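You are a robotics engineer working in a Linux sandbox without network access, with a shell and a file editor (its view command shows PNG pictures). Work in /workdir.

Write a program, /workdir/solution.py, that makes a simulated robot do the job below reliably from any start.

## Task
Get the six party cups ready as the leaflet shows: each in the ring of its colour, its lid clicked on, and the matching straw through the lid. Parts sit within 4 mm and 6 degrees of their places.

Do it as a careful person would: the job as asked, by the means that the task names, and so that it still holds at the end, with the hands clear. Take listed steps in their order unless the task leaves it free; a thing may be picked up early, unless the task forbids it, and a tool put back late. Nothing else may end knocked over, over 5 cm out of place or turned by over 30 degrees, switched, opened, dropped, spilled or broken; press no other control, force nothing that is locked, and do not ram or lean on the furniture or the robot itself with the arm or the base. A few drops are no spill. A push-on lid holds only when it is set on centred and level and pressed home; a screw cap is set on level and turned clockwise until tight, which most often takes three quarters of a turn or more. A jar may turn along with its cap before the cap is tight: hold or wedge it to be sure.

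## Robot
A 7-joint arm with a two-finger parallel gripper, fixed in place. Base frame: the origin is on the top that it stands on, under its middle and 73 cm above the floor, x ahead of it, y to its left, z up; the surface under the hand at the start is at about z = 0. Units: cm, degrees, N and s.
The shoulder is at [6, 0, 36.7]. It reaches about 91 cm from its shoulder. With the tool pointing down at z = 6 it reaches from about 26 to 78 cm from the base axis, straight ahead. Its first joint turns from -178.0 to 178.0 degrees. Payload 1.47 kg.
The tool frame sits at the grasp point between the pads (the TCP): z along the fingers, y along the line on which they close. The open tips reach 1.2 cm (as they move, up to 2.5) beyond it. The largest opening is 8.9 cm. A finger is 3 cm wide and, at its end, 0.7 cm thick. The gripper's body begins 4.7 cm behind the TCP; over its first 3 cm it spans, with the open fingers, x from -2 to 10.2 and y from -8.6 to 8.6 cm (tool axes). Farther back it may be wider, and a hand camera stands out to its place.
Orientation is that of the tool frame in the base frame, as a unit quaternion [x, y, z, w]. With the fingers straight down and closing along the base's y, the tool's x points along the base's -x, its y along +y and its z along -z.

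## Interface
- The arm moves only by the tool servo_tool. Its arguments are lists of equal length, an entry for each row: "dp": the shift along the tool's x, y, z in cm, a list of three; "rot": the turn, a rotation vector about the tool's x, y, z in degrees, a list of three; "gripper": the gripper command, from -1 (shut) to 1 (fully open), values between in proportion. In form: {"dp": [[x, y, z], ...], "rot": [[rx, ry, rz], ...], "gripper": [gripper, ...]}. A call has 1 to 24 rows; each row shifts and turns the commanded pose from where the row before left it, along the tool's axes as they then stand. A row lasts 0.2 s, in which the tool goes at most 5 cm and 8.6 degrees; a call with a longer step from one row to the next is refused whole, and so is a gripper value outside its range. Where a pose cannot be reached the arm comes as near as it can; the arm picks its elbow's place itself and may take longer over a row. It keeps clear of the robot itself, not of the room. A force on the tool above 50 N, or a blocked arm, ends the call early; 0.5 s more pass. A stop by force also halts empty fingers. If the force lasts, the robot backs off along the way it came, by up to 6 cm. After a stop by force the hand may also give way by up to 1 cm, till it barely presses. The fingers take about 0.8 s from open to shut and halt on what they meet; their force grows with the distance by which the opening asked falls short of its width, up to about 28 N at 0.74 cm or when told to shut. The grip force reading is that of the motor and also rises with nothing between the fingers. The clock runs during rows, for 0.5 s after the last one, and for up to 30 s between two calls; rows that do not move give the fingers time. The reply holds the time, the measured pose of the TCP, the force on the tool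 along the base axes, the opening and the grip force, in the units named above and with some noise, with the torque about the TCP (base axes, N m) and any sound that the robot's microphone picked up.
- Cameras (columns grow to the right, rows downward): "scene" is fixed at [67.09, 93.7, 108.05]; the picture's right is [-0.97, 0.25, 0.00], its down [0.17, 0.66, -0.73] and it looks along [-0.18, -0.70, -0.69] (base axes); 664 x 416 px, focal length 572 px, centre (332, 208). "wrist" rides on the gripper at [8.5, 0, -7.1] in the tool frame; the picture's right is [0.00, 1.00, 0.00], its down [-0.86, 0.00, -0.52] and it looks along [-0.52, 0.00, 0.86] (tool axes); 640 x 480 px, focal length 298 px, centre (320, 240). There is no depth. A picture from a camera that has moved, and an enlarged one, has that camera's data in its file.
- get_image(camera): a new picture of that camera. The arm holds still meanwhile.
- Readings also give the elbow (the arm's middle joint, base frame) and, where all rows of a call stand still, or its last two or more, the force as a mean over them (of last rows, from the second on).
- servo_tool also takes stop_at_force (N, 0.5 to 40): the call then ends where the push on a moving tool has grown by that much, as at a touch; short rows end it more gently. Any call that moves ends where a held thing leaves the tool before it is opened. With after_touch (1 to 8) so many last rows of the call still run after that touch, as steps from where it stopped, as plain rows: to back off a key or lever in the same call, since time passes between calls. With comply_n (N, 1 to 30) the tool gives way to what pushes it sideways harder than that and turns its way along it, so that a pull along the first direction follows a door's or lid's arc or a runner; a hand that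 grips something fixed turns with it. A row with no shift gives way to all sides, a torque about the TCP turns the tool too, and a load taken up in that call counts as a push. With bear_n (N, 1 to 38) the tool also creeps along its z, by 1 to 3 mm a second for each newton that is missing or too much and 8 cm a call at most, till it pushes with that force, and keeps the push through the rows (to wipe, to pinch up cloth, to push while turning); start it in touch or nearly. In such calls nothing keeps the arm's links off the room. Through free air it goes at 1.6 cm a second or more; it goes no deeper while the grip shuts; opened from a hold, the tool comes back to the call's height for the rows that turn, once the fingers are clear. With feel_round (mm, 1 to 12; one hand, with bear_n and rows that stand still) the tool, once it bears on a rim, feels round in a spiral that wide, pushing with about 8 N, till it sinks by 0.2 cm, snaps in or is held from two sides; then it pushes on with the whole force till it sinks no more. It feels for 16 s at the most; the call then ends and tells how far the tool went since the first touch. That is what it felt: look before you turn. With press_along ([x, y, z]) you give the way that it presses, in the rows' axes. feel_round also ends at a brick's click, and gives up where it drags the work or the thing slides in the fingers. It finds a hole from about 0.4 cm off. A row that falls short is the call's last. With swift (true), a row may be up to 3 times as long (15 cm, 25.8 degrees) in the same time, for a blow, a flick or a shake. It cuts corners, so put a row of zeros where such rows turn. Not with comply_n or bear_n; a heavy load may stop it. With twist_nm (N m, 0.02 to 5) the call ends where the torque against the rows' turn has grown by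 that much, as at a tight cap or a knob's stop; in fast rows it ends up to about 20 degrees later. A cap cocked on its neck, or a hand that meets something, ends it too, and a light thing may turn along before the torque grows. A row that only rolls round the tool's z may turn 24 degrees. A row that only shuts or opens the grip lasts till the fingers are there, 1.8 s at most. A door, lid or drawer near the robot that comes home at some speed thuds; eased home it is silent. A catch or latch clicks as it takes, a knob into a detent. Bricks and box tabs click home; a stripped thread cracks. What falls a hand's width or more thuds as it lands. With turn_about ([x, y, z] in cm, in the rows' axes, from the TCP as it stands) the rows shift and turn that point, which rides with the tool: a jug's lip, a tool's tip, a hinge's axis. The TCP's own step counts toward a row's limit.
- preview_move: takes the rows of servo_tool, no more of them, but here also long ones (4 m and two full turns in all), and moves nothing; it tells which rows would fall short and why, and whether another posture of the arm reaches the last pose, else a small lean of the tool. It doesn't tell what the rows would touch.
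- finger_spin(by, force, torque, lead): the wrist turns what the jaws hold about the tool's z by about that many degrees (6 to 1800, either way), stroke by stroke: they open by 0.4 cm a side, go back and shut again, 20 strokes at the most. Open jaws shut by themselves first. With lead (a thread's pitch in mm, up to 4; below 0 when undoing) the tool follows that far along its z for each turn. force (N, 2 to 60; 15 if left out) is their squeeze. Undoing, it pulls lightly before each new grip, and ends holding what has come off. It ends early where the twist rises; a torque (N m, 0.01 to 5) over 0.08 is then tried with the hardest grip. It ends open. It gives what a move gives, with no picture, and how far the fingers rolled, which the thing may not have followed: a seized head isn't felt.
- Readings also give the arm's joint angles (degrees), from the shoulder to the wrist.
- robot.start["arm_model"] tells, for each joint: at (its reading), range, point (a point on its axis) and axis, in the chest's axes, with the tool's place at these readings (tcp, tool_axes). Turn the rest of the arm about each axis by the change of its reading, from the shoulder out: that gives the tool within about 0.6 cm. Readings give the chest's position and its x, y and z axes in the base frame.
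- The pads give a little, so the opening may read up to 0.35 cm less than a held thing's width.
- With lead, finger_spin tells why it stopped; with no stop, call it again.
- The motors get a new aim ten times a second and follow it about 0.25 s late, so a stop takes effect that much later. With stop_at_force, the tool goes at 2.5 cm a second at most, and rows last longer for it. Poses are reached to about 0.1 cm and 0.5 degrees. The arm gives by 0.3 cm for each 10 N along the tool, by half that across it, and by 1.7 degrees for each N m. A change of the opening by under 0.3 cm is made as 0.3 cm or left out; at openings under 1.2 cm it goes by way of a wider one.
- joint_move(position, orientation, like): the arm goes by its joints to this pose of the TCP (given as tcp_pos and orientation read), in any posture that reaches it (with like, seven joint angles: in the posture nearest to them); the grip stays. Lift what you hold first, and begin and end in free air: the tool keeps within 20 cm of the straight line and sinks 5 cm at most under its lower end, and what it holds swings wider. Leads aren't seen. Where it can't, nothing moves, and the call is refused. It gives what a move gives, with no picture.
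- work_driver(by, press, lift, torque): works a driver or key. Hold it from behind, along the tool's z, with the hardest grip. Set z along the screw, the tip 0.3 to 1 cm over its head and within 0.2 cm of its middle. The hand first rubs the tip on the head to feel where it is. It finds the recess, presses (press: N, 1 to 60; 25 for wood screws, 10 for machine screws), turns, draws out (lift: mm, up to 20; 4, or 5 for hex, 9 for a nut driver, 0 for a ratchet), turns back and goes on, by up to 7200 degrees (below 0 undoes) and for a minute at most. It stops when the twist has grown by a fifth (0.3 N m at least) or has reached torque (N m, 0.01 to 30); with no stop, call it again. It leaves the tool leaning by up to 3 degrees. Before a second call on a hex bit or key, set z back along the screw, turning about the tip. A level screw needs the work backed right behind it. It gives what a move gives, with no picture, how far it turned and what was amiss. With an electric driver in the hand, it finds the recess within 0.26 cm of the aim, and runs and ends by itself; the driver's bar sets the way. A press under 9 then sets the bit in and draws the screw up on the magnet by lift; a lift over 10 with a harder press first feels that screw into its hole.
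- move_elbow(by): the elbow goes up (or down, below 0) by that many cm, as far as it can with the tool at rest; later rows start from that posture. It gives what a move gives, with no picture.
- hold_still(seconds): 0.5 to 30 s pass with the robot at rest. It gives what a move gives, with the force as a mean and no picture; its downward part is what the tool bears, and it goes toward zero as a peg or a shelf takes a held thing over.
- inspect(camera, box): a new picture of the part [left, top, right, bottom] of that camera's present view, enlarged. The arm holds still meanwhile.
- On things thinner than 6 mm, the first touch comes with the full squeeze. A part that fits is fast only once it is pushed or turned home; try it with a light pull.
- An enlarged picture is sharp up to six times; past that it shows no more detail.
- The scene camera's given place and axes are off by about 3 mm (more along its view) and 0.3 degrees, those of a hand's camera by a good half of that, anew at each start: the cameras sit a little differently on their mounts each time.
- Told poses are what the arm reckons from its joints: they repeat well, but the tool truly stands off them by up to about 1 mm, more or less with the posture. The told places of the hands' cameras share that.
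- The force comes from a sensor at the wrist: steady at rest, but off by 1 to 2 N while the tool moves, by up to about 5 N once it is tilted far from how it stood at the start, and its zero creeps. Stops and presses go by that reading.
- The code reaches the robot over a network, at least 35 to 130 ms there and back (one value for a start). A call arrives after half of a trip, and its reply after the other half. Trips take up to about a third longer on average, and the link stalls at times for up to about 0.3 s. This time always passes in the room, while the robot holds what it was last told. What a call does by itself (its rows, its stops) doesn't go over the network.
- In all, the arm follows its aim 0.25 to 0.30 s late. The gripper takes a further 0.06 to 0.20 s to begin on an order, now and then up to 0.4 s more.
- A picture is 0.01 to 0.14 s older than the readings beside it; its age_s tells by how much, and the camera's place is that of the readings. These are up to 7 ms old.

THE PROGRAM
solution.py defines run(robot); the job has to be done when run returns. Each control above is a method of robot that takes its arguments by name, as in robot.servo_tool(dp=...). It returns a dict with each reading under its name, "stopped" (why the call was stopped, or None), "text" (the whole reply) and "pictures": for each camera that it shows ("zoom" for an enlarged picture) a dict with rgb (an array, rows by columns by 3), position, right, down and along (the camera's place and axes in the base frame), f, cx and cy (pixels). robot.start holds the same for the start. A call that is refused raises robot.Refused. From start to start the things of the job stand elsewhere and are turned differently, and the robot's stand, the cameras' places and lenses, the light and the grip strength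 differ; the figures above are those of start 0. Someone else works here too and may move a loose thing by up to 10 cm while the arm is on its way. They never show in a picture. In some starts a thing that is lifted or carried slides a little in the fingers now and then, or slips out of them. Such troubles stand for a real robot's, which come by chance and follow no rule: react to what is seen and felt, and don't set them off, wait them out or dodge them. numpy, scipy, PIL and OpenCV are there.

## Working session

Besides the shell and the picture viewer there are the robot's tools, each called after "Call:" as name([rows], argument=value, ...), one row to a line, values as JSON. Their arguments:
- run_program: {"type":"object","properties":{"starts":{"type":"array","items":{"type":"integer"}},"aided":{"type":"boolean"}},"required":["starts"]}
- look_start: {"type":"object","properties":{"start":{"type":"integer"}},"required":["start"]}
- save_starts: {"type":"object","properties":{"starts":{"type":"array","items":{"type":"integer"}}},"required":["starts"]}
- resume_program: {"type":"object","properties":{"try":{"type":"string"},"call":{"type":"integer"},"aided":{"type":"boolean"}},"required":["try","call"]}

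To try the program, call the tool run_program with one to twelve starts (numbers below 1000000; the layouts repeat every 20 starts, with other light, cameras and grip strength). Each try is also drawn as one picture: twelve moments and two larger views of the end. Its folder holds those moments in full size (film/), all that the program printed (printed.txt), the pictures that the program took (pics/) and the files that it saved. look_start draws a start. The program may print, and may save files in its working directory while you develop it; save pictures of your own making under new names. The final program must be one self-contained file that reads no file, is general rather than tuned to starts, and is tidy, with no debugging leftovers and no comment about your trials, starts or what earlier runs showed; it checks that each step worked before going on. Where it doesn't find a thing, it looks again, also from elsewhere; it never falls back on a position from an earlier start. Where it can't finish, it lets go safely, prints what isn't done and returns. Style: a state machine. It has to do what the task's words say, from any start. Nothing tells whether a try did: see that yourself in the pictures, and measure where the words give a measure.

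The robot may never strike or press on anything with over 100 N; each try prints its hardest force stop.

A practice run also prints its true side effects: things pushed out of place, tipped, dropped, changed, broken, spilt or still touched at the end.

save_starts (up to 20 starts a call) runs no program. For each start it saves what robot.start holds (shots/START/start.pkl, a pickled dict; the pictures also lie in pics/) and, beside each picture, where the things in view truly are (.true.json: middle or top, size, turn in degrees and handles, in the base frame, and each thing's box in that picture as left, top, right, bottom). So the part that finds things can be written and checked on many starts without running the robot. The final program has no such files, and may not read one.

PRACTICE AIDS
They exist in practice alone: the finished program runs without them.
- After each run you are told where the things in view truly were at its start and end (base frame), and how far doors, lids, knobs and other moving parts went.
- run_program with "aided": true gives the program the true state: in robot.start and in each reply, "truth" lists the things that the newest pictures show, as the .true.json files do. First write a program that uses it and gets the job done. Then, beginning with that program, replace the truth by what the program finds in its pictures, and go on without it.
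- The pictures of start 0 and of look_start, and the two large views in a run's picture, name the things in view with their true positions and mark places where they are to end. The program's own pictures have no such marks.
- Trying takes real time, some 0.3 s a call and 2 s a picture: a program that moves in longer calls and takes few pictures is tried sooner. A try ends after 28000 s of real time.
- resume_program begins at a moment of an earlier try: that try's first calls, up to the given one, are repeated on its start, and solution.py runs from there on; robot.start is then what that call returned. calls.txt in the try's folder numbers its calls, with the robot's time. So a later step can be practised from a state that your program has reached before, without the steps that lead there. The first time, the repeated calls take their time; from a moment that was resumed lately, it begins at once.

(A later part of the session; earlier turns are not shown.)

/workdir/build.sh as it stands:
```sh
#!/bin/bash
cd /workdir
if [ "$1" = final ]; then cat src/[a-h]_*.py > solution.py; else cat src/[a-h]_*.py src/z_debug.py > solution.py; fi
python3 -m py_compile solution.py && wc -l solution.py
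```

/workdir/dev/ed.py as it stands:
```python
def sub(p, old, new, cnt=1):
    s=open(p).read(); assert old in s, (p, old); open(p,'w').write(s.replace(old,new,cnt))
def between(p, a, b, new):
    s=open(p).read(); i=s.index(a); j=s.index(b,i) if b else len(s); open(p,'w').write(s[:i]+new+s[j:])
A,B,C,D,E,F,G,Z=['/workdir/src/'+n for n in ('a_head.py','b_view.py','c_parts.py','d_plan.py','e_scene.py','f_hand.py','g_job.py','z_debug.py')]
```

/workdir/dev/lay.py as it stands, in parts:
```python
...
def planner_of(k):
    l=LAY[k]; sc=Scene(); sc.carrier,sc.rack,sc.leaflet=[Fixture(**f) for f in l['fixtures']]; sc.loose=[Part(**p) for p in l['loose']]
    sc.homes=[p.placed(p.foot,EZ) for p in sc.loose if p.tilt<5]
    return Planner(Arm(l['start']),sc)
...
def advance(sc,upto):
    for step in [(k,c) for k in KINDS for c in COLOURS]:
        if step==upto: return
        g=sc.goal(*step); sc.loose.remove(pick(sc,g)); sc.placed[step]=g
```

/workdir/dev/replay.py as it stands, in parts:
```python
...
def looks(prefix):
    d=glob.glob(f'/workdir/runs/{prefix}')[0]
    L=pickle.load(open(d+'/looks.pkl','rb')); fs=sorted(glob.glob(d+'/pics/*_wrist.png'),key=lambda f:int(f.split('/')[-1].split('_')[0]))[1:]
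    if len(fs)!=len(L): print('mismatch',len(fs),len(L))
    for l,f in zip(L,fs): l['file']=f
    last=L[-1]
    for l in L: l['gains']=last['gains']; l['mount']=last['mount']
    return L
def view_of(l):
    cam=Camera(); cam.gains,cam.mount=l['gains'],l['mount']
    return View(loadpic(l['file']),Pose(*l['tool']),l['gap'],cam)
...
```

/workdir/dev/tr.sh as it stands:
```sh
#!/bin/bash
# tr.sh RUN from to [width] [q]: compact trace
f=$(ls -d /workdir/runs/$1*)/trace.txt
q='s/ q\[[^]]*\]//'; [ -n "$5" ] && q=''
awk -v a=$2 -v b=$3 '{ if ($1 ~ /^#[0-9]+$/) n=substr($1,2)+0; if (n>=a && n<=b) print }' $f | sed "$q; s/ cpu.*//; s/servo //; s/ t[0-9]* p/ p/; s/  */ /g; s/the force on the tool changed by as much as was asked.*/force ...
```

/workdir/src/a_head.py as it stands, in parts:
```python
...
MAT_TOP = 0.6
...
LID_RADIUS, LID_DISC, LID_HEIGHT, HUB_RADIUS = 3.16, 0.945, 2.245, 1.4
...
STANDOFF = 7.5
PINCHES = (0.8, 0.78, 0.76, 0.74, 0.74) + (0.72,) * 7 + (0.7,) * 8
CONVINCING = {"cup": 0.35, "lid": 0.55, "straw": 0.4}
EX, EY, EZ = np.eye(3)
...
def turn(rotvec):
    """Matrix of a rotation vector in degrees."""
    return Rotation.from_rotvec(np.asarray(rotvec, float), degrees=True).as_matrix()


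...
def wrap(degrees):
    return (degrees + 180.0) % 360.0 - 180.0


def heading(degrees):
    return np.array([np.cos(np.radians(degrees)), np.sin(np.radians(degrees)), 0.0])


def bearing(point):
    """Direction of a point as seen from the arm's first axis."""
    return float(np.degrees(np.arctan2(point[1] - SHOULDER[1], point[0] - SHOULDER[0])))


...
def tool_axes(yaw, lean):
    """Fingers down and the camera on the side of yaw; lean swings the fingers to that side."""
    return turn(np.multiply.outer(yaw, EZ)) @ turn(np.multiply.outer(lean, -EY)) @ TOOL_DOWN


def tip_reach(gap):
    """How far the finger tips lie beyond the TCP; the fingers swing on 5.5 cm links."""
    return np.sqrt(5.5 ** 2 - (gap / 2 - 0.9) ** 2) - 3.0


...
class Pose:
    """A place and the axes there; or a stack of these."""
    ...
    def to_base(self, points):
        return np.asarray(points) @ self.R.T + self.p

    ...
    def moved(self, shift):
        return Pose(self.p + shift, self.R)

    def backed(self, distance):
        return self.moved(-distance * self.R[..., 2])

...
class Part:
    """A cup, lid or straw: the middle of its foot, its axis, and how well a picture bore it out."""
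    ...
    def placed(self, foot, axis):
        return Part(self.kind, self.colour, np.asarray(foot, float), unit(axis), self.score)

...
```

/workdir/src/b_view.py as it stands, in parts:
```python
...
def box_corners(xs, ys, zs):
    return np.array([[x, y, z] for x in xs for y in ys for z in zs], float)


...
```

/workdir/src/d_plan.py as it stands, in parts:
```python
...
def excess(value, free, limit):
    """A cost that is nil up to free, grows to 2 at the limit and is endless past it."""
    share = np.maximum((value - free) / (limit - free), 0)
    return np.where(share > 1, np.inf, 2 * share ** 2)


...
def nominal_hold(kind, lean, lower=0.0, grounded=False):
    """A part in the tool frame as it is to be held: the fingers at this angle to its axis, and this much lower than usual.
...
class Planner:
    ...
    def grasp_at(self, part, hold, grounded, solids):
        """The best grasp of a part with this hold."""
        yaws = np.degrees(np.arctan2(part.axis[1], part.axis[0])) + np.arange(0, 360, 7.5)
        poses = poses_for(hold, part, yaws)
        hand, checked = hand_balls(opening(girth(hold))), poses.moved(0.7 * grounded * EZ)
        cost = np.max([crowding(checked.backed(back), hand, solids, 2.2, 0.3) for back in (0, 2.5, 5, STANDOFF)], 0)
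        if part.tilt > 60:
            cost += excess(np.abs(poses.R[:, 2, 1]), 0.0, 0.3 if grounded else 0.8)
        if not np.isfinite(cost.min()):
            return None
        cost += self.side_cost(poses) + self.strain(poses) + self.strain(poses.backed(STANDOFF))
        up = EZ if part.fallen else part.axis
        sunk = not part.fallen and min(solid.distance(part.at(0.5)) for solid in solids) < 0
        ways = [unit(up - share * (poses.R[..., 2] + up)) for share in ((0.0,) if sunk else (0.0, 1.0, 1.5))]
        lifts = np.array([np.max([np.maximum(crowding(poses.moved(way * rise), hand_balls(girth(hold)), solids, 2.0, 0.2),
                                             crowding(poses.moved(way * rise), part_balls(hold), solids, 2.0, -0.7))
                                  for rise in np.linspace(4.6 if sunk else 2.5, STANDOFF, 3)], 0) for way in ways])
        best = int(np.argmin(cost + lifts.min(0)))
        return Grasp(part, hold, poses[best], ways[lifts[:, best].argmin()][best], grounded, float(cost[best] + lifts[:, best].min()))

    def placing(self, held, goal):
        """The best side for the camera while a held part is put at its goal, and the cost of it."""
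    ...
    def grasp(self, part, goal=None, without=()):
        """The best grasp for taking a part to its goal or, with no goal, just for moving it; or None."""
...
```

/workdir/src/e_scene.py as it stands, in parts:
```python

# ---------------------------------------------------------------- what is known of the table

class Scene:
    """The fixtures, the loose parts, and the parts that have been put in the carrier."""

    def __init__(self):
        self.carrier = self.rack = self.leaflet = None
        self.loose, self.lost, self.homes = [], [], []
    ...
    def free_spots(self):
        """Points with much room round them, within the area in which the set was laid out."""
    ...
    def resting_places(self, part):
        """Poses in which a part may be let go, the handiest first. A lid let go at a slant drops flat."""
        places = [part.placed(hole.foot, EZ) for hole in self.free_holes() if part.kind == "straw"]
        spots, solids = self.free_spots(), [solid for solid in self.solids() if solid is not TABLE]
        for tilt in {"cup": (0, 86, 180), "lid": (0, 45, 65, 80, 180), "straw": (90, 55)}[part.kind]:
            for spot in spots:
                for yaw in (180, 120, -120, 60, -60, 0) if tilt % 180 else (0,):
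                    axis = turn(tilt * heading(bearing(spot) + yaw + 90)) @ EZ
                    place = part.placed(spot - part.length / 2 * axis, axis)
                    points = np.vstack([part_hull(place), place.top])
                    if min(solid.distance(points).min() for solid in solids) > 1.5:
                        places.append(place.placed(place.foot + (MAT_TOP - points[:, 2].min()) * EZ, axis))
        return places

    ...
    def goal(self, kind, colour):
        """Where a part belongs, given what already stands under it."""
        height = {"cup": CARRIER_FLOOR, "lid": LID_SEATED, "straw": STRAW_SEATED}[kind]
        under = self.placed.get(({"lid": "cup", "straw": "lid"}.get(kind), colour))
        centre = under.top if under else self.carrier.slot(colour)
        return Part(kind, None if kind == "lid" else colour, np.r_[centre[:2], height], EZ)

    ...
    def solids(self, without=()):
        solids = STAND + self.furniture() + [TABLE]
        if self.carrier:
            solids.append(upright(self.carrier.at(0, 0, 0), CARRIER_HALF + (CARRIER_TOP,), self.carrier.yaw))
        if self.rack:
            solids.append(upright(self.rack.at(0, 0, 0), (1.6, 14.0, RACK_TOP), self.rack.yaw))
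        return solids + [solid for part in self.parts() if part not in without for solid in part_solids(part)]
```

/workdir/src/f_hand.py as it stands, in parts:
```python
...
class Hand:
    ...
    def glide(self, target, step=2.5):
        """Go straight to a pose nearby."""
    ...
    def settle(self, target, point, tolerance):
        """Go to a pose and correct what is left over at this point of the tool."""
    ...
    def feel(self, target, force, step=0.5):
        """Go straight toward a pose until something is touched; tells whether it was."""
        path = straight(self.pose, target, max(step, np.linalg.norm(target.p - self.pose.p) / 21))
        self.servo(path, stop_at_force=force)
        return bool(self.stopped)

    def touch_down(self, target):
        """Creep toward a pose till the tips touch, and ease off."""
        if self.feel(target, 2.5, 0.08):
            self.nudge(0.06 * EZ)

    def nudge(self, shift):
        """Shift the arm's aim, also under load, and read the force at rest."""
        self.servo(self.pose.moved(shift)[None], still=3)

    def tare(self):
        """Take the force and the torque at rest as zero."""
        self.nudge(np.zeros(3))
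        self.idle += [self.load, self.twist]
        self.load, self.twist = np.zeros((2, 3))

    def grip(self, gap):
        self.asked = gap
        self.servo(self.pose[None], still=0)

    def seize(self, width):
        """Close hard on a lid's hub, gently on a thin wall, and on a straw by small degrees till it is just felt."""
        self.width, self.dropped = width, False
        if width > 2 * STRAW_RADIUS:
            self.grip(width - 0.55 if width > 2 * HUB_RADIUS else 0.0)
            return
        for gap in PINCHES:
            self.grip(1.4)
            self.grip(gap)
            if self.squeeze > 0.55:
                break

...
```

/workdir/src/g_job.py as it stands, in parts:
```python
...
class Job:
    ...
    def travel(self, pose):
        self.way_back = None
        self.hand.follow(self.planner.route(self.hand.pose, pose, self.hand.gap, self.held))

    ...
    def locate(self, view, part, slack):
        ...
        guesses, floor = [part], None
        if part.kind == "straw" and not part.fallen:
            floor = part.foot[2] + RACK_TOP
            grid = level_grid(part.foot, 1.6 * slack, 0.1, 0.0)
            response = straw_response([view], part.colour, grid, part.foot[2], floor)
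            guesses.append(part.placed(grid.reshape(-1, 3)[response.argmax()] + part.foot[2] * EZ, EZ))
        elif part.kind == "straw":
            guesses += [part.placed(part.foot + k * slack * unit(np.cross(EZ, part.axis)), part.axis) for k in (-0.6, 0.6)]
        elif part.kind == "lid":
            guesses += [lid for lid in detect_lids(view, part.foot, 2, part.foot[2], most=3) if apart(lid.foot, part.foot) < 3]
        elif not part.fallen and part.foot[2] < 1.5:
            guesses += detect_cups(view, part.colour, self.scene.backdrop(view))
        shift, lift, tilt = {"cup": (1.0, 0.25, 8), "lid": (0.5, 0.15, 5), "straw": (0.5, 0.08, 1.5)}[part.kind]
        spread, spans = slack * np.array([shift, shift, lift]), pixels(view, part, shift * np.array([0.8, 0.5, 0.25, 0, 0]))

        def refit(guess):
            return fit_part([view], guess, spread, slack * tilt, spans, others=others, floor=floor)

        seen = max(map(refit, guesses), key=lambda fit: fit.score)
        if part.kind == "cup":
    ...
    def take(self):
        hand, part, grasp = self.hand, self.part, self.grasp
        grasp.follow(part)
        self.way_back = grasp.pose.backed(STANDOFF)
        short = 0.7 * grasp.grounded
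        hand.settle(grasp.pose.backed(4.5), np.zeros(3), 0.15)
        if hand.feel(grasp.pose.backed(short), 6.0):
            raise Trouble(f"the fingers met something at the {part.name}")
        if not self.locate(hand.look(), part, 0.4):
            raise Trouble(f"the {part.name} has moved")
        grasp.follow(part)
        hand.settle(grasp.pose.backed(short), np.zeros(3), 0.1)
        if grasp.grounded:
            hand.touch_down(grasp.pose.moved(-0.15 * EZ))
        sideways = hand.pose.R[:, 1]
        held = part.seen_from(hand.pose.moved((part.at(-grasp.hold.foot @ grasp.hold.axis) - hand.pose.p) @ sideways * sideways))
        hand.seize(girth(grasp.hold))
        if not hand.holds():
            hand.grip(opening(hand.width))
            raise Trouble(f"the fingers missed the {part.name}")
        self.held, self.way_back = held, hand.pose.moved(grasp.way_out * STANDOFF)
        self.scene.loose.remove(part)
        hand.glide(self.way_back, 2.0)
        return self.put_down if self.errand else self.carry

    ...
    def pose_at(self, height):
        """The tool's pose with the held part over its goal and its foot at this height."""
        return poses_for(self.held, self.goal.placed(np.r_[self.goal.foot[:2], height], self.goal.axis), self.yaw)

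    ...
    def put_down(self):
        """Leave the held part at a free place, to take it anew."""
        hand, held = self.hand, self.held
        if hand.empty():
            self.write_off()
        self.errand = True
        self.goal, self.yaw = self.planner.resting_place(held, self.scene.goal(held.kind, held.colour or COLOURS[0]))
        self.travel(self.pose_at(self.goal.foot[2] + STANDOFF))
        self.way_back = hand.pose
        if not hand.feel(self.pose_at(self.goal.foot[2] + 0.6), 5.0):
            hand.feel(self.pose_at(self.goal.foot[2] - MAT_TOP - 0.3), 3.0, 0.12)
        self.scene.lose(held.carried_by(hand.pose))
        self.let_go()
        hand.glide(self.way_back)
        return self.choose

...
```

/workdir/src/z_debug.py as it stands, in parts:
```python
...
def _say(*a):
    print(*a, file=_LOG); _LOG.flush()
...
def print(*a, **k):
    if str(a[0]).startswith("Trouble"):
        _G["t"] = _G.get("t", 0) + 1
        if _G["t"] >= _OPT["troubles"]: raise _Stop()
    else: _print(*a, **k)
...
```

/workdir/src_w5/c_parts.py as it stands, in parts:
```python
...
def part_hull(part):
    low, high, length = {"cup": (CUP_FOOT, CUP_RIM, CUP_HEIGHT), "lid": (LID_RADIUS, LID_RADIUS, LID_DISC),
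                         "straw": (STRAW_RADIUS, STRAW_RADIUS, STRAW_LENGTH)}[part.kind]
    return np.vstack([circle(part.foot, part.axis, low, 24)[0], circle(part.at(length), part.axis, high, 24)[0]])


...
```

```bash
cd /workdir; python3 dev/drops.py 026 260; cat dev/resume.py; cat dev/replay.py
```

```text
026_start200 cpu 717 | stopped by the trouble limit
                put t80
  red cup       #95 DROP z16, found z4 t159 s0.43 e3.5/t86, #109!there is no room to grasp cup, found z3 t86 s0.74 e0.2/t86, E90/5, put t86, found z3 t87 s0.84 e0.2/t87, G-45/3, OK
  purple cup    #193 DROP z5, found z2 t42 s0.41 e3.0/t86, #214!cup is not where it was, found z2 t86 s0.92 e0.1/t86, E120/4, put t86, found z3 t86 s0.81 e0.1/t86, G-45/2, OK
  blue cup      #307 DROP z12, found z5 t53 s0.67 e0.1/t53, G20/2, OK
  green cup     #363 DROP z8, found z2 t0 s0.52 e0.1/t0, G-5/2, OK
  yellow lid    #413 DROP z15, found z1 t1 s0.86 e0.1/t0, G-20/1, OK
  orange lid    #473 DROP z7, found z1 t0 s0.92 e?, G-15/1, OK
  red lid       #532 DROP z21, found z1 t1 s0.92 e?, G-25/4, OK
  purple lid    #601 DROP z18, found z3 t174 s0.80 e0.2/t180, E145/1, put t80, found z3 t176 s0.79 e0.3/t180, E145/1, put t80, found z3 t176 s0.80 e0.3/t180, E145/1, put t80, found z3 t175 s0.84 e0.3/t180, E145/1, put t80, found z3 t175 s0.82 e0.3/t180, E145/1, put t80, found
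  blue lid      found z3 t168 s0.89 e0.2/t180, E145/0, #1140!lid is not where it was, found z3 t177 s0.89 e0.2/t180, E145/0, put t80, found z3 t169 s0.88 e0.3/t180, E145/0, #1189!lid is not where it was, found z3 t177 s0.85 e0.2/t180, E145/0, put t80, found z3 t176 s0.82 e0.3
  green lid     found z3 t176 s0.84 e0.3/t180, E145/1, put t80, found z3 t176 s0.81 e0.3/t180, E145/1, put t80, found z3 t176 s0.82 e0.3/t180, E145/1, put t80, found z3 t176 s0.81 e0.3/t180, E145/0, put t80, found z3 t176 s0.81 e0.3/t180, E145/0, put t80, found z3 t176 s0.81 
  yellow straw  #2266 DROP z18, found z0 t90 s0.93 e0.1/t90, E-75g/6, #2335!fingers missed straw, E-75g/6, #2386!fingers missed straw, E-75g/6, put t90, found z0 t90 s0.87 e0.1/t90, E-75g/7, put t90, found z1 t90 s0.98 e0.1/t90, G-40g/7, #2539!fingers missed straw, G-40g/7, #
  red straw     #2984 DROP z20, found z6 t91 s0.90 e0.1/t90, #2998!there is no room to grasp straw, found z7 t93 s0.87 e0.3/t90, #3012!there is no room to grasp straw, found z7 t92 s0.89 e0.2/t90, #3026!there is no room to grasp straw, found z6 t87 s0.88 e0.2/t90, #3039!there
026_start209 cpu 424 | stopped by the trouble limit
  yellow cup    #52 DROP z9, found z3 t86 s0.87 e0.2/t86, E-90/1, put t86, found z3 t87 s0.81 e0.2/t86, G-55/3, OK
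  purple cup    #217 DROP z13, found z2 t86 s0.96 e0.2/t86, G-55/6, OK
  blue cup      #298 DROP z14, found z1 t0 s0.62 e0.2/t0, G-10/1, OK
  green cup     #354 DROP z3, found z1 t0 s0.59 e0.1/t0, G-5/1, OK
  yellow lid    #408 DROP z15, found z11 t1 s0.81 e?, G15/2, OK
  orange lid    #470 DROP z18, found z8 t178 s0.84 e0.1/t180, #488!there is no room to grasp lid, found z8 t178 s0.84 e0.1/t180, #503!there is no room to grasp lid, found z8 t177 s0.86 e0.1/t180, #517!there is no room to grasp lid, found z8 t176 s0.81 e0.1/t180, #535!there is
  red lid       found z8 t179 s0.84 e0.1/t180, #703!there is no room to grasp lid, found z8 t178 s0.77 e0.1/t180, #716!there is no room to grasp lid, found z8 t178 s0.85 e0.1/t180, #729!there is no room to grasp lid, found z8 t178 s0.80 e0.1/t180, #744!there is no room to gra
  purple lid    found z8 t178 s0.87 e0.1/t180, #924!there is no room to grasp lid, found z8 t178 s0.82 e0.1/t180, #938!there is no room to grasp lid, found z8 t178 s0.83 e0.1/t180, #953!there is no room to grasp lid, found z8 t178 s0.84 e0.1/t180, #967!there is no room to gra
026_start213 cpu 395 | stopped by the trouble limit
  yellow cup    #51 DROP z10, found z6 t0 s0.81 e0.1/t0, G-10/0, OK
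  orange cup    #96 DROP z3, found z1 t0 s0.57 e0.1/t0, G-10/0, OK
  red cup       #175 DROP z11, found z3 t90 s0.89 e0.1/t90, #191!there is no room to grasp cup, found z3 t90 s0.86 e0.2/t90, #203!there is no room to grasp cup, found z3 t90 s0.82 e0.1/t90, #241!there is no room to grasp cup, found z3 t99 s0.51 e0.3/t90, E120/7, #266!fingers 
  purple cup    found red cup z3 t90 s0.77 e0.1/t90, G-10/0, OK
  blue cup      #515 DROP z5, found z1 t0 s0.58 e0.1/t0, G-10/1, OK
  green cup     #572 DROP z8, found z2 t1 s0.47 e0.1/t0, G-10/2, OK
  yellow lid    #625 DROP z15, found z1 t1 s0.91 e?, G-25/5, OK
  orange lid    #688 DROP z18, found z8 t178 s0.82 e0.1/t180, #705!there is no room to grasp lid, found z8 t178 s0.77 e0.1/t180, #720!there is no room to grasp lid, found z8 t178 s0.84 e0.2/t180, #736!there is no room to grasp lid, found z8 t178 s0.79 e0.1/t180, #751!there is
  purple lid    found z8 t178 s0.79 e0.1/t180, #923!there is no room to grasp lid, found z8 t177 s0.84 e0.2/t180, #937!there is no room to grasp lid, found z8 t178 s0.79 e0.1/t180, #953!there is no room to grasp lid, found z8 t178 s0.82 e0.1/t180, #966!there is no room to gra
#!/usr/bin/env python3
"""resume.py RUN kind colour [opts python] [hookfile]: build a solution.py that goes on after the release picture of that step"""
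import sys,pickle,glob,base64,os,subprocess,numpy as np
d=glob.glob('/workdir/runs/'+sys.argv[1])[0]; L=pickle.load(open(d+'/looks.pkl','rb'))
if sys.argv[2]=='cal':
    first=[l for l in L if l['state']=='approach'][0]; l=dict(first); l['n']=[x for x in L if x['state']=='calibrate'][-1]['n']; l['gap']=8.9
else: l=dict([l for l in L if l['state']=='release' and l['step']==(sys.argv[2],sys.argv[3])][0])
l['homes']=[dict(p,axis=np.array([0,0,1.])) for p in [x for x in L if x['state']=='approach'][0]['loose'] if p['axis'][2]>0.996]
l['truth']=[]
f=d+'/start.pkl'
st=pickle.load(open(f if os.path.exists(f) else '/workdir/shots/%s/start.pkl'%d.split('start')[-1],'rb'))
st={k:v for k,v in st.items() if k!='truth'}; st['pictures']={'wrist':{k:v for k,v in st['pictures']['wrist'].items() if k!='rgb'}}
subprocess.run('/workdir/build.sh',shell=True,stdout=subprocess.DEVNULL)
with open('/workdir/solution.py','a') as o:
    o.write('import base64 as _b\n_OPT["resume"]=_pk.loads(_b.b64decode(%r))\n'%base64.b64encode(pickle.dumps((l,st))))
    if len(sys.argv)>4: o.write('_OPT.update(%s)\n'%sys.argv[4])
    if len(sys.argv)>5: o.write(open(sys.argv[5]).read())
print('resume',d.split('/')[-1],'call',l['n'])
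from load import *
class FakeHand:
    def __init__(s,gap): s.gap=gap
def looks(prefix):
    d=glob.glob(f'/workdir/runs/{prefix}')[0]
    L=pickle.load(open(d+'/looks.pkl','rb')); fs=sorted(glob.glob(d+'/pics/*_wrist.png'),key=lambda f:int(f.split('/')[-1].split('_')[0]))[1:]
    if len(fs)!=len(L): print('mismatch',len(fs),len(L))
    for l,f in zip(L,fs): l['file']=f
    last=L[-1]
    for l in L: l['gains']=last['gains']; l['mount']=last['mount']
    return L
def view_of(l):
    cam=Camera(); cam.gains,cam.mount=l['gains'],l['mount']
    return View(loadpic(l['file']),Pose(*l['tool']),l['gap'],cam)
def job_of(l):
    j=Job.__new__(Job); j.scene=sc=Scene(); j.hand=FakeHand(l['gap']); j.step=l['step']
    sc.carrier,sc.rack,sc.leaflet=[f and Fixture(**f) for f in l['fixtures']]
    sc.loose=[Part(**p) for p in l['loose']]; sc.placed={k:Part(**p) for k,p in l['placed'].items()}
    j.held=l['held'] and Part(**l['held'])
    return j
def true_err(l,part):
    name={"cup":"party cup","lid":"cup lid","straw":"party straw"}[part.kind]
    ts=[t for t in l['truth'] if t['name']==name]
    if not ts: return np.full(3,np.nan),-1
    t=min(ts,key=lambda t:np.linalg.norm(part.middle-t['centre'])); return part.middle-t['centre'],t['tilt']
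def hits(view,part,size=420,span=2,text='',half=None):
    """crop with the model's edge points: green where borne out, red where not"""
    c=view.project(part.middle); half=half or view.scale(part.middle)*max(part.length*0.55,4.6); k=size/2/half
    M=np.float32([[k,0,size/2-k*(c[0]-.5)-.5],[0,k,size/2-k*(c[1]-.5)-.5]])
    im=cv2.warpAffine(np.uint8(np.clip(view.rgb,0,1)**0.7*255),M,(size,size),flags=cv2.INTER_CUBIC)
    for e in part_edges(view,part):
        t,n,w,u=find_edge(view,e,span); uv=view.project(e.points); miss=np.abs(np.sum((uv-t)*n,1))
        for a,b,c2,m in zip(uv,w,u,miss):
            if c2: cv2.circle(im,tuple(np.int32(np.clip((a-c)*k+size/2-0.5,-5000,5000)*16)),18,(0,255,255) if b>0.5 and m<1.25 else (255,255,255) if m<1.25 and b>0.1 else (255,0,255),-1,cv2.LINE_AA,4)
    cv2.putText(im,text,(3,12),0,0.4,(255,255,0),1)
    return im
```

```bash
cd /workdir/dev; cat > t40.py <<'E'
from replay import *
L=looks('026_start200')
ims=[]
for l in L:
    if l['n'] in (2287,2290,2538,2490) or (2480<l['n']<2540 and l['state'] in('take','approach')):
        print(l['n'],l['state'],l['tool'][0].round(2),[ (t['centre'],t['tilt']) for t in l['truth'] if t['name']=='party straw' and t['tilt']>30])
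        ims.append(np.uint8(np.clip(view_of(l).rgb,0,1)**0.8*255))
ims=ims[:4]
while len(ims)<4: ims.append(ims[0]*0)
im=np.vstack([np.hstack(ims[:2]),np.hstack(ims[2:])])
cv2.imwrite('/workdir/view/a.png',im[...,::-1])
E
python3 t40.py; cd ..; dev/tr.sh 026_start200 2420 2620 150 | grep -v " n1 p" | head -90
```

```text
2287 approach [ 31.96 -17.13   9.75] [([30.9, -14.4, 0.4], 90)]
2290 take [ 30.58 -15.23   3.37] [([30.9, -14.4, 0.4], 90)]
2492 approach [ 11.4  -23.23   7.87] [([23.7, -18.5, 1.0], 90)]
2495 take [ 16.33 -21.16   3.71] [([23.7, -18.5, 1.0], 90)]
 #2420 n6 p[ 32.13 -17.27 10.24] F[-0.8 -0.7 0.3] g0.63/0.0 
== put_down ('straw', 'yellow')
 #2422 n9 p[ 23.56 -19.63 11.24] F[-0.5 -0.8 0.2] g0.63/0.1 
 #2423 n16 p[ 23.51 -19.52 4.24] F[-0.5 -0.6 0.6] g0.63/0.1 
 #2424 n14 p[ 23.63 -19.55 3.5 ] F[-0.2 -0.6 1. ] g0.63/0.1 stopped in row 9: force
 #2426 n5 p[ 23.61 -19.53 11.04] F[-0.6 -0.6 0.3] g2.62/0.1 
 put at yellow straw [ 16.41 -20.26 1. ] tilt 90.0 s0.92 [0.97 0.24 0. ]
== choose ('straw', 'yellow')
== search ('straw', 'yellow')
 #2428 n12 p[ 23.13 -20.21 35.45] F[-0.5 -0.6 0.4] g2.62/0.1 
 #2430 n12 p[ 21.49 -22.21 29.51] F[-0.8 -0.4 0.3] g2.62/0.2 
 #2431 move_ n0 p[ 21.44 -22.28 29.5 ] F[-0.6 -0.5 0.3] g2.62/0.0 
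 #2434 n15 p[ 27.7 -20.77 29.49] F[-0.8 -0.5 0.3] g2.62/0.0 
 #2435 move_ n0 p[ 27.7 -20.78 29.5 ] F[-0.8 -0.6 0.2] g2.62/0.1 
 #2438 n11 p[ 29.06 -19.14 29.52] F[-0.8 -0.5 0.3] g2.62/0.0 
 #2439 move_ n0 p[ 29.05 -19.14 29.51] F[-0.9 -0.5 0.2] g2.62/0.0 
 #2441 n11 p[ 25.01 -14.22 29.52] F[-0.6 -0.4 0.2] g2.62/0.0 
 #2442 move_ n0 p[ 25.03 -14.23 29.55] F[-0.7 -0.5 0.2] g2.62/0.1 
 found yellow straw [ 23.54 -13.14 0.42] tilt 90.5 s0.87 [ 0.98 -0.18 -0.01] err [ 0.01 -0.11 -0.04] tt 90
== choose ('straw', 'yellow')
== approach ('straw', 'yellow')
 #2445 n14 p[ 27.3 -14.92 23.08] F[-0.6 -0.5 0.2] g2.62/0.0 
 #2447 n14 p[ 29.77 -15.54 16.32] F[-0.8 -0.7 0.3] g2.62/0.1 
 #2449 n14 p[ 32.2 -16.02 9.91] F[-0.8 -0.5 0.3] g2.62/0.1 
 locate yellow straw [ 23.57 -12.99 0.41] tilt 90.4 s0.97 err [ 0.04 0.01 -0.04] tt 90 True
 grasp yellow straw lean -75 at 7.0 grounded True errand True cost 7.19
== take ('straw', 'yellow')
 #2451 n4 p[ 31.39 -15.4 7. ] F[-0.7 -0.8 0.5] g2.62/0.1 
 #2452 n10 p[ 30.52 -14.73 3.38] F[-0.8 -0.7 0.4] g2.62/0.0 
 locate yellow straw [ 23.56 -12.99 0.4 ] tilt 90.3 s0.92 err [ 0.04 0.02 -0.04] tt 90 True
 #2454 n2 p[ 30.54 -14.85 3.38] F[-0.8 -0.6 0.5] g2.62/0.0 
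 #2455 n2 p[ 30.56 -14.75 3.41] F[-0.7 -0.6 0.4] g2.62/0.0 
 #2456 n13 p[ 30.46 -14.62 3.03] F[-1.2 -0.4 1.1] g2.62/0.1 stopped in row 9: force
 #2457 n4 p[ 30.47 -14.62 3.12] F[-0.8 -0.6 0.5] g2.62/0.0 
 #2464 n6 p[ 33.09 -16.52 9.84] F[-0.9 -0.6 0.1] g0.73/0.7 
== put_down ('straw', 'yellow')
 #2466 n15 p[ 30.61 -17.79 21.16] F[-0.8 -0.7 0.4] g0.73/0.6 
 #2468 n15 p[ 26.89 -19. 21.19] F[-0.6 -0.8 0.5] g0.73/0.4 
 #2470 n14 p[ 24.35 -19.21 11.09] F[-0.7 -0.6 0.3] g0.73/0.4 
 #2471 n16 p[ 24.38 -19.25 4.22] F[-0.6 -0.7 0.3] g0.73/0.3 
 #2472 n15 p[ 24.31 -19.18 3.52] F[-0.5 -0.5 0.8] g0.73/0.9 stopped in row 9: force
 #2474 n5 p[ 24.36 -19.19 11.05] F[-0.6 -0.5 0.4] g2.59/0.0 
 put at yellow straw [ 30.98 -16.69 1. ] tilt 90.0 s0.92 [-0.97 -0.24 -0. ]
== choose ('straw', 'yellow')
== search ('straw', 'yellow')
 #2476 n13 p[ 22.84 -20.91 20.65] F[-0.6 -0.5 0.2] g2.59/0.0 
 #2478 n12 p[ 21.43 -22.2 29.52] F[-1. -0.5 0.3] g2.59/0.3 
 #2481 n11 p[ 24.45 -21.72 35.55] F[-1. -0.6 0.1] g2.59/0.2 
 #2483 n11 p[ 27.5 -20.77 29.49] F[-0.8 -0.5 0.6] g2.59/0.0 
 #2486 n18 p[ 23.64 -18.55 29.79] F[-0.7 -0.6 0.3] g2.59/0.1 
 #2487 move_ n0 p[ 23.66 -18.54 29.8 ] F[-0.8 -0.6 0.4] g2.59/0.0 
 found yellow straw [ 30.9 -16.71 0.93] tilt 89.9 s0.98 [-0.97 -0.23 0. ] err [-0.1 0.05 -0.05] tt 90
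== choose ('straw', 'yellow')
== approach ('straw', 'yellow')
 #2490 n19 p[ 11.35 -23.14 7.87] F[-0.8 -0.2 0. ] g2.59/0.1 
 #2491 move_ n0 p[ 11.36 -23.16 7.89] F[-0.8 -0.5 0.2] g2.59/0.0 
 locate yellow straw [ 31.02 -16.71 0.92] tilt 89.8 s0.98 err [ 0.03 0.03 -0.05] tt 90 True
 grasp yellow straw lean -40 at 14.7 grounded True errand False cost 6.75
== take ('straw', 'yellow')
 #2493 n4 p[ 13.61 -22.19 6.02] F[-0.6 -0.3 0.5] g2.59/0.1 
 #2494 n10 p[ 16.32 -21.09 3.75] F[-0.6 -0.2 0.9] g2.59/0.0 
 locate yellow straw [ 30.99 -16.75 0.91] tilt 89.7 s1.00 err [-0. -0.02 -0.05] tt 90 True
 #2496 n2 p[ 16.31 -21.08 3.74] F[-1.1 -1. 3.8] g2.59/0.1 
 #2497 n13 p[ 16.3 -21.09 3.74] F[-0.7 -0.4 0.8] g2.59/0.0 stopped in row 3: force
 #2498 n4 p[ 16.21 -20.98 3.84] F[-0.7 -0.3 0.3] g2.59/0.2 
!! trouble the fingers missed the yellow straw
== recover ('straw', 'yellow')
 #2540 n5 p[ 11.53 -23.34 7.94] F[-0.6 -0.2 0.2] g2.62/0.0 
== choose ('straw', 'yellow')
== approach ('straw', 'yellow')
 #2542 n10 p[ 11.57 -23.33 7.91] F[-0.8 -0.3 0.5] g2.62/0.1 
 #2543 move_ n0 p[ 11.61 -23.3 7.91] F[-0.7 -0.5 0.4] g2.62/0.0 
 locate yellow straw [ 31.03 -16.94 0.91] tilt 89.7 s0.96 err [ 0. 0.04 -0.05] tt 90 True
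 grasp yellow straw lean -40 at 14.7 grounded True errand False cost 6.94
== take ('straw', 'yellow')
 #2545 n4 p[ 13.57 -22.1 6.07] F[-0.7 -0.4 0.4] g2.62/0.1 
 #2546 n10 p[ 16.33 -20.94 3.76] F[-0.5 -0.3 0.3] g2.62/0.0 
 locate yellow straw [ 31.02 -16.99 0.95] tilt 89.9 s0.98 err [-0. 0.01 -0.05] tt 90 True
 #2548 n2 p[ 16.28 -20.94 3.72] F[ 0.6 -1.3 2.8] g2.62/0.4 
 #2549 n13 p[ 16.27 -20.95 3.72] F[-0.7 -0.6 0.8] g2.62/0.0 stopped in row 4: force
 #2550 n4 p[ 16.19 -20.88 3.76] F[-0.6 -0.6 0.6] g2.62/0.1 
 #2577 n6 p[ 16.14 -20.86 11.28] F[-0.7 -0.6 0.2] g0.63/0.0 
== carry ('straw', 'yellow')
 #2579 n17 p[ 20.15 -18.22 37.98] F[-0.8 -0.7 0.4] g0.63/0.0 
 #2581 n17 p[27.36 -8.9 37.87] F[-0.7 -0.8 0.7] g0.63/0.1 
 #2582 move_ n0 p[27.35 -8.92 37.86] F[-0.8 -0.8 0.8] g0.63/0.0 
 #2584 n16 p[29.02 0.95 34.94] F[-1.2 -0.5 0.7] g0.63/0.1 
 #2585 move_ n0 p[29.03 0.96 34.95] F[-1. -0.5 0.7] g0.63/0.2 
!! trouble the yellow straw has left the fingers
== recover ('straw', 'yellow')
```

View /workdir/view/a.png

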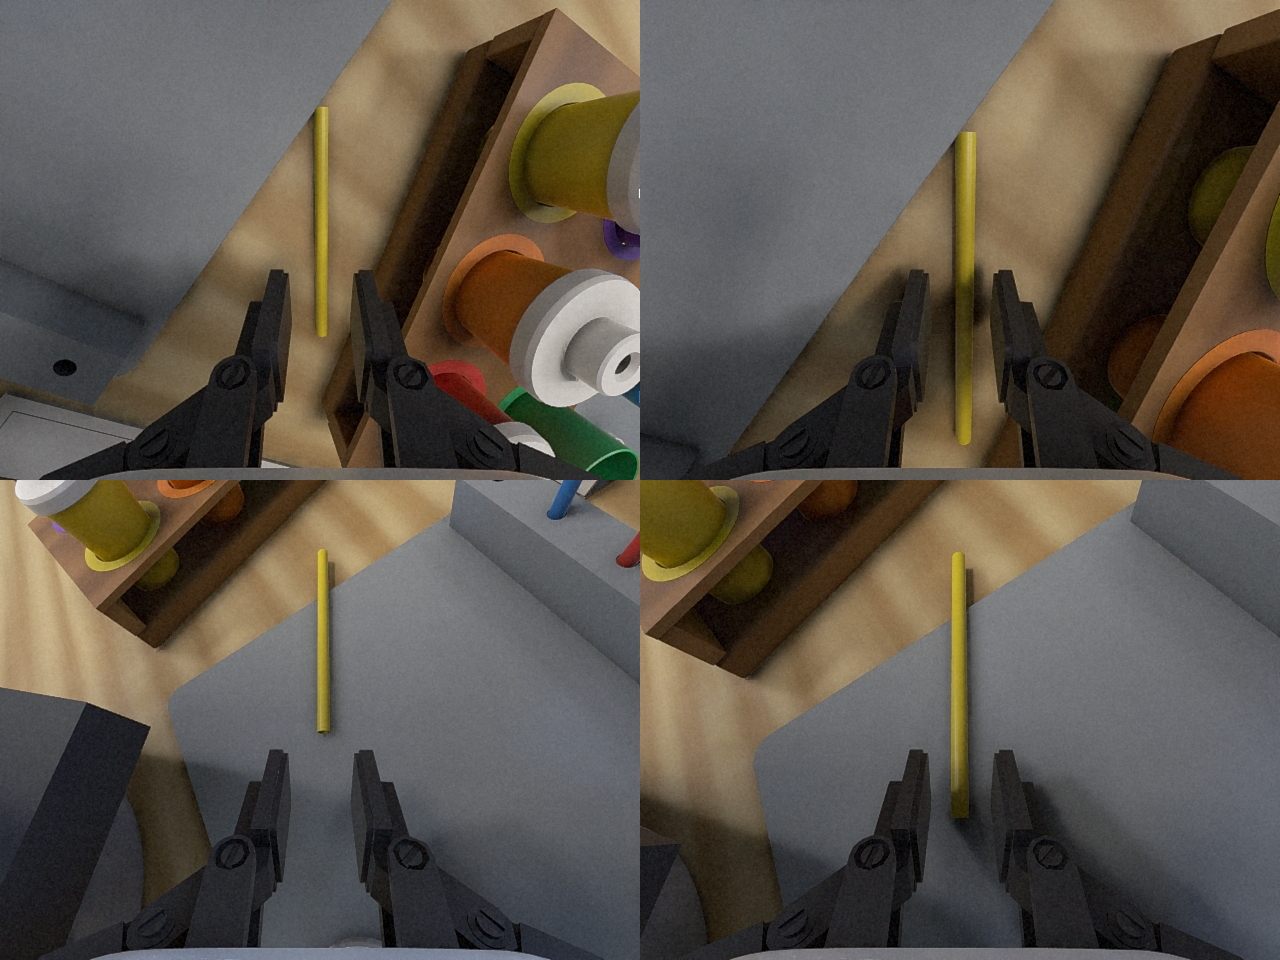

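```bash
cd /workdir/dev; cat > hook_touch.py <<'E'
def _hooks(job):
    def exp():
        hand, sc = job.hand, job.scene
        spot = sc.free_spots()[0]; _say("spot", spot)
        for gap in (2.6, 1.4):
          for lean in (0, 15, 35, 50):
            hand.asked = gap
            R = tool_axes(bearing(spot), lean)
            corners = box_corners((-1.5, 1.5), (-gap / 2, gap / 2), (tip_reach(gap),))
            low = (corners @ R.T)[:, 2].min()
            pose = Pose(np.r_[spot[:2], -low], R)
            try: job.travel(pose.moved(5 * EZ))
            except Trouble as e: _say("no", lean, e); continue
            hand.glide(pose.moved(1.4 * EZ)); hand.tare()
            t = hand.feel(pose.moved(-0.3 * EZ), 2.5, 0.08)
            _say("RES gap", gap, "lean", lean, "touch", t, "corner z %.2f" % hand.pose.to_base(corners)[:, 2].min(), hand.load)
            for k in range(5):
                hand.nudge(-0.08 * EZ)
                _say("RES      z %.2f" % hand.pose.to_base(corners)[:, 2].min(), hand.load, hand.twist * 100)
                if hand.load[2] > 8: break
            hand.glide(pose.moved(5 * EZ))
        return None
    job.wake = exp
E
python3 resume.py 025_start213 cal x "dict(troubles=5)" hook_touch.py
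```

```text
resume 025_start213 call 38
```

Call:
resume_program(try="025_start213", call=38, aided=true)

```text
start 213: the program ran to its end; ended at 135 s after 48 calls; force stops 0; side effects: none; picture: runs/027_start213/film.png
truly, at the start (base frame, cm): cup carrier middle [33.1, 12.4, 2.9], turned -91.0 degrees; party cup middle [17.9, 51.7, 4.9], turned 62.0 degrees; party straw middle [39.8, -16.8, 8.1], turned -94.0 degrees; party cup middle [24.7, 43.2, 4.9], turned -8.0 degrees; party straw middle [38.8, -29.9, 8.1], turned -94.0 degrees; party cup middle [31.5, 34.2, 4.9], turned -162.0 degrees; party straw middle [40.5, -8.0, 8.1], turned -94.0 degrees; party cup middle [18.4, 32.2, 4.9], turned 58.0 degrees; party straw middle [39.1, -25.5, 8.1], turned -94.0 degrees; party cup middle [41.4, 56.1, 4.9], turned -117.0 degrees; party straw middle [40.1, -12.4, 8.1], turned -94.0 degrees; party cup middle [38.8, 43.2, 4.9], turned 16.0 degrees; party straw middle [39.5, -21.2, 8.1], turned -94.0 degrees; cup lid middle [18.4, -7.9, 1.7], turned -94.0 degrees; cup lid middle [17.7, -17.3, 1.7], turned -94.0 degrees; cup lid middle [33.0, -9.0, 1.7], turned 35.0 degrees
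truly, at the end (base frame, cm): cup carrier middle [33.1, 12.4, 2.9], turned -91.0 degrees; party cup middle [17.9, 51.7, 4.9], turned 62.0 degrees; party straw middle [39.8, -16.8, 8.1], turned -94.0 degrees; party cup middle [24.7, 43.2, 4.9], turned -8.0 degrees; party cup middle [18.4, 32.2, 4.9], turned 58.0 degrees; party cup middle [41.4, 56.1, 4.9], turned -117.0 degrees; party straw middle [40.1, -12.4, 8.1], turned -94.0 degrees; party cup middle [38.8, 43.2, 4.9], turned 16.0 degrees; cup lid middle [18.4, -7.9, 1.7], turned -94.0 degrees; cup lid middle [17.7, -17.3, 1.7], turned -94.0 degrees; cup lid middle [17.0, -26.6, 1.7], turned -94.0 degrees; cup lid middle [33.0, -9.0, 1.7], turned 35.0 degrees; cup lid middle [27.7, -18.0, 1.7], turned -94.0 degrees; parts board middle [32.0, 43.5, 0.3], turned -90.0 degrees; tea towel middle [34.6, 72.6, 2.2], its own corners [[46.9, 72.7, 0.1], [37.4, 77.3, 0.1], [22.0, 64.4, 0.7], [29.8, 76.8, 1.6]], 19% lying open
```

```bash
cd /workdir; grep -E "RES|spot|no |Error" runs/027_start213/trace.txt | cut -c1-120
```

```text
spot [29.04 54.43  2.  ]
RES gap 2.6 lean 0 touch True corner z 0.59 [ 0.02 -0.04  0.69]
RES      z 0.59 [-0.39 -1.08  2.82] [-1.  0.  0.]
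RES      z 0.59 [-0.42 -1.16  3.  ] [-3.  2.  0.]
RES      z 0.59 [-0.86 -2.21  4.98] [-9.  5.  1.]
RES      z 0.58 [-1.31 -3.41  7.06] [-9.  4.  0.]
RES      z 0.58 [-1.52 -3.98  8.7 ] [-12.   5.  -2.]
RES gap 2.6 lean 15 touch True corner z 0.57 [-0.08 -0.12  0.11]
RES      z 0.57 [-0.17 -0.55  2.18] [1. 3. 1.]
RES      z 0.57 [-0.08 -0.26  2.45] [0. 1. 1.]
RES      z 0.57 [-0.53 -1.42  4.5 ] [-5.  7.  1.]
RES      z 0.57 [-0.89 -2.41  6.42] [-11.   9.   0.]
RES      z 0.56 [-1.27 -3.44  8.32] [-14.  10.   2.]
no 35 there is no clear route
no 50 there is no clear route
RES gap 1.4 lean 0 touch True corner z 0.58 [ 0.12 -0.57  0.6 ]
RES      z 0.58 [ 0.05 -0.69  2.16] [7. 9. 2.]
RES      z 0.58 [ 0.21 -0.29  2.51] [4. 9. 2.]
RES      z 0.58 [-0.42 -1.96  4.91] [ 4. 11.  1.]
RES      z 0.58 [-0.91 -3.16  6.99] [ 1. 14.  2.]
RES      z 0.58 [-1.26 -4.11  8.87] [ 3. 13.  1.]
RES gap 1.4 lean 15 touch True corner z 0.57 [-0.28  0.27  0.24]
RES      z 0.57 [-0.24  0.09  1.78] [-6.  3.  0.]
RES      z 0.57 [-0.52 -0.62  4.28] [-11.   8.   2.]
RES      z 0.57 [-0.52 -0.75  4.42] [-11.   6.   0.]
RES      z 0.57 [-0.9  -1.73  6.35] [-15.   7.   0.]
RES      z 0.57 [-1.29 -2.83  8.31] [-19.  10.   0.]
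no 35 there is no clear route
no 50 there is no clear route
```

```bash
cd /workdir/dev; cat > t41.py <<'E'
from replay import *
L=looks('026_start200')
for l in L:
    if l['state']=='take' and l['n']>2280 and l['n']<2600:
        T=Pose(*l['tool']); print(l['n'],'roll %.1f'%np.degrees(np.arcsin(T.R[2,1])))
E
python3 t41.py; cat lay.py; cat > t42.py <<'E'
from lay import *
pl=planner_of(13); sc=pl.scene; advance(sc,('lid','purple'))
spots=sc.free_spots(); print(np.round(spots,1))
for lean in (-105,-115,-125,-135,125,130,135,140,145,155):
    hold=nominal_hold('lid',lean); out=[]
    for spot in spots[:3]:
        q=Part('lid',None,np.r_[spot[:2],0.6+LID_HEIGHT],-EZ); g=pl.grasp_at(q,hold,False,sc.solids()); out.append(g.cost if g else np.inf)
    row=''
    for tilt in (40,50,60):
      for up in (0,1.5,3):
        best=np.inf
        for spot in spots[:3]:
          for yaw in range(0,360,60):
            axis=turn(tilt*heading(bearing(spot)+yaw+90))@EZ
            p=Part('lid',None,spot,axis); p=p.placed(p.foot+(0.6+up-part_hull(p)[:,2].min())*EZ,axis)
            best=min(best,pl.placing(hold,p)[1])
        row+=' %4.1f'%best
      row+=' |'
    print(lean,np.round(out,1),row,flush=True)
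E
python3 t42.py
```

```text
2290 roll 15.1
2342 roll 14.9
2394 roll 14.8
2453 roll 7.5
2495 roll -14.7
2547 roll -14.7
from replay import *
LAY=pickle.load(open('/workdir/dev/lay.pkl','rb'))
def planner_of(k):
    l=LAY[k]; sc=Scene(); sc.carrier,sc.rack,sc.leaflet=[Fixture(**f) for f in l['fixtures']]; sc.loose=[Part(**p) for p in l['loose']]
    sc.homes=[p.placed(p.foot,EZ) for p in sc.loose if p.tilt<5]
    return Planner(Arm(l['start']),sc)
def pick(sc,goal): return min([p for p in sc.loose if p.name==goal.name],key=lambda p:apart(p.foot,goal.foot))
def advance(sc,upto):
    for step in [(k,c) for k in KINDS for c in COLOURS]:
        if step==upto: return
        g=sc.goal(*step); sc.loose.remove(pick(sc,g)); sc.placed[step]=g
[[33.1 40.4  2. ]
 [37.1 46.4  2. ]
 [27.1 38.4  2. ]
 [39.1 38.4  2. ]]
-105 [inf inf inf]   inf  inf  inf |  inf  1.8  0.1 |  0.3  0.0  0.0 |
-115 [1.6 1.4 2.1]   inf  inf  inf |  inf  inf  inf |  inf  1.3  0.1 |
-125 [1.3 0.9 1.9]   inf  inf  inf |  inf  inf  inf |  inf  inf  inf |
-135 [1.  0.6 1.4]   inf  inf  inf |  inf  inf  inf |  inf  inf  inf |
125 [inf inf inf]   inf  inf  2.2 |  2.3  0.7  0.4 |  1.1  0.4  0.3 |
130 [inf inf inf]   inf  inf  inf |  inf  1.9  0.7 |  1.3  0.5  0.3 |
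135 [1.7 1.8 1.7]   inf  inf  inf |  inf  inf  1.7 |  1.8  0.6  0.4 |
140 [0.3 0.4 0.3]   inf  inf  inf |  inf  inf  inf |  inf  1.6  0.6 |
145 [0.3 0.3 0.2]   inf  inf  inf |  inf  inf  inf |  inf  inf  1.4 |
155 [0.1 0.2 0.1]   inf  inf  inf |  inf  inf  inf |  inf  inf  inf |
```

```bash
cd /workdir/dev; cat > e2.py <<'E'
from ed import *
sub(D,"""            cost += excess(np.abs(poses.R[:, 2, 1]), 0.0, 0.3 if grounded else 0.8)""",
      """            cost += excess(np.abs(poses.R[:, 2, 1]), 0.0, 0.14 if grounded else 0.8)""")
sub(D,"""    if part.kind == "lid":
        return [(abs(wrap(lean - 145 * (part.tilt > 90))) / 15, lean, 0.0) for lean in range(-175, 180, 10)]
""","""    if part.kind == "lid":
        handy = (137, -113) if part.tilt > 90 else (0,)
        return [(min(abs(wrap(lean - each)) for each in handy) / 4, lean, 0.0) for lean in range(-175, 181, 5)]
""")
sub(E,"""        for tilt in {"cup": (0, 86, 180), "lid": (0, 45, 65, 80, 180), "straw": (90, 55)}[part.kind]:
""","""        for tilt, drop in RESTS[part.kind]:
""")
sub(E,"(MAT_TOP - points[:, 2].min()) * EZ","(MAT_TOP + drop - points[:, 2].min()) * EZ")
sub(E,"""# ---------------------------------------------------------------- what is known of the table
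""","""# ---------------------------------------------------------------- what is known of the table

# The tilts at which a part may be let go, and how far above the table. A slanted lid tips flat.
RESTS = {"cup": ((0, 0), (86, 0), (180, 0)), "straw": ((90, 0), (55, 0)),
         "lid": ((0, 0), (40, 0), (58, 0), (58, 1.5), (58, 3), (180, 0))}

""")
sub(E,"the handiest first. A lid let go at a slant drops flat.","the handiest first.")
sub(G,"""            hand.feel(self.pose_at(self.goal.foot[2] - MAT_TOP - 0.3), 3.0, 0.12)
""","""            hand.feel(self.pose_at(self.goal.foot[2] - (held.kind != "lid") * (MAT_TOP + 0.3)), 3.0, 0.12)
""")
sub(G,"""        short = 0.7 * grasp.grounded
        hand.settle(grasp.pose.backed(4.5), np.zeros(3), 0.15)
        if hand.feel(grasp.pose.backed(short), 6.0):""","""        short = 0.7 * grasp.grounded * EZ
        hand.settle(grasp.pose.moved(short).backed(4.5), np.zeros(3), 0.15)
        if hand.feel(grasp.pose.moved(short), 6.0):""")
sub(G,"hand.settle(grasp.pose.backed(short), np.zeros(3), 0.1)","hand.settle(grasp.pose.moved(short), np.zeros(3), 0.1)")
sub(G,"hand.touch_down(grasp.pose.moved(-0.15 * EZ))","hand.touch_down(grasp.pose)")
between(F,"    def touch_down","    def nudge",'''    def touch_down(self, target):
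        """Lower the fingers round a lying straw till their tips touch what it lies on."""
        self.glide(self.pose.moved((target.p[2] + 0.35 - self.pose.p[2]) * EZ))
        self.grip(PINCH_START)
        self.feel(self.pose.moved(-0.7 * EZ), 2.5, 0.08)

''')
sub(F,"self.grip(1.4)","self.grip(PINCH_START)")
sub(A,"PINCHES = (","PINCH_START, PINCHES = 1.4, (")
E
python3 e2.py; cd ..; ./build.sh; cd dev; cat load.py; timeout 550 python3 mc3.py straw 30
```

```text
2161 solution.py
from common import *
import glob,time
for f in sorted(glob.glob('/workdir/src/[a-h]_*.py')): exec(compile(open(f).read(),f,'exec'))
np.set_printoptions(precision=2,suppress=True,linewidth=220)
def draw(view,edges,scale=2,im=None,col=(0,255,0)):
    if im is None: im=cv2.resize(np.uint8(np.clip(view.rgb**0.8*255,0,255)),None,fx=scale,fy=scale,interpolation=cv2.INTER_CUBIC)
    for e in edges:
        for uv,s in zip(view.project(e.points),e.shown):
            if s: cv2.circle(im,tuple(np.int32(np.clip(uv*scale-0.5,-5000,5000)*16)),12,col,-1,cv2.LINE_AA,4)
    return im
def views_of(D):
    cam=Camera(); cam.gains,cam.mount=pickle.load(open('/workdir/dev/cal.pkl','rb'))[D['name']]
    return [View(p,Pose(p['tcp'],Rotation.from_quat(p['quat']).as_matrix()),8.88,cam) for p in D['pics']]
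def crop(view,part,size=320,half=None,edges=None,text=''):
    c=view.project(part.middle); half=half or view.scale(part.middle)*max(part.length*0.55,4.2); k=size/2/half
    M=np.float32([[k,0,size/2-k*(c[0]-.5)-.5],[0,k,size/2-k*(c[1]-.5)-.5]])
    im=cv2.warpAffine(np.uint8(np.clip(view.rgb,0,1)**0.75*255),M,(size,size),flags=cv2.INTER_CUBIC)
    for e in (part_edges(view,part) if edges is None else edges):
        for uv,s in zip(view.project(e.points),e.shown):
            if s: cv2.circle(im,tuple(np.int32(np.clip((uv-c)*k+size/2-0.5,-5000,5000)*16)),11,(0,255,255),-1,cv2.LINE_AA,4)
    cv2.putText(im,text,(3,12),0,0.4,(255,255,0),1)
    return im
def sheet(ims,cols,name='a'):
    while len(ims)%cols: ims.append(ims[0]*0)
    Image.fromarray(np.vstack([np.hstack(ims[i:i+cols]) for i in range(0,len(ims),cols)])).save(f'/workdir/view/{name}.png')
def colour_at(V,c):
    return max(COLOURS,key=lambda k:sum(float(sample(v.shade(k),v.project(np.array([c])))[0]) for v in V))
straw Counter({'R90D': 10, 'D': 10, 'R0D': 5, 'none': 5}) cpu [ 4.87 24.37]
 direct cost [ 5.45  8.17  9.03  9.82 11.68] after [0.58 4.22 4.35 6.37] leans [-50, -50, -50, -45, -45, -20, 0]
  [(10, 'none', 'rack@1.1 r36'), (13, 'none', 'rack@0.1 r40'), (17, 'none', 'rack@1.1 r36'), (19, 'none', 'rack@0.1 r37'), (29, 'none', 'rack@0.3 r43')]
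```

```bash
cd /workdir/dev; timeout 550 python3 mc3.py lid 24 flip
```

```text
lid Counter({'R58D': 21, 'R180R58D': 2, 'none': 1}) cpu [3.53 7.06]
 direct cost [0. 0. 0. 0. 0.] after [0.09 0.15 0.25 1.25] leans [-20, -5, -5, 0, 0, 0]
  [(8, 'none', 'stand@3.9 r10')]
```

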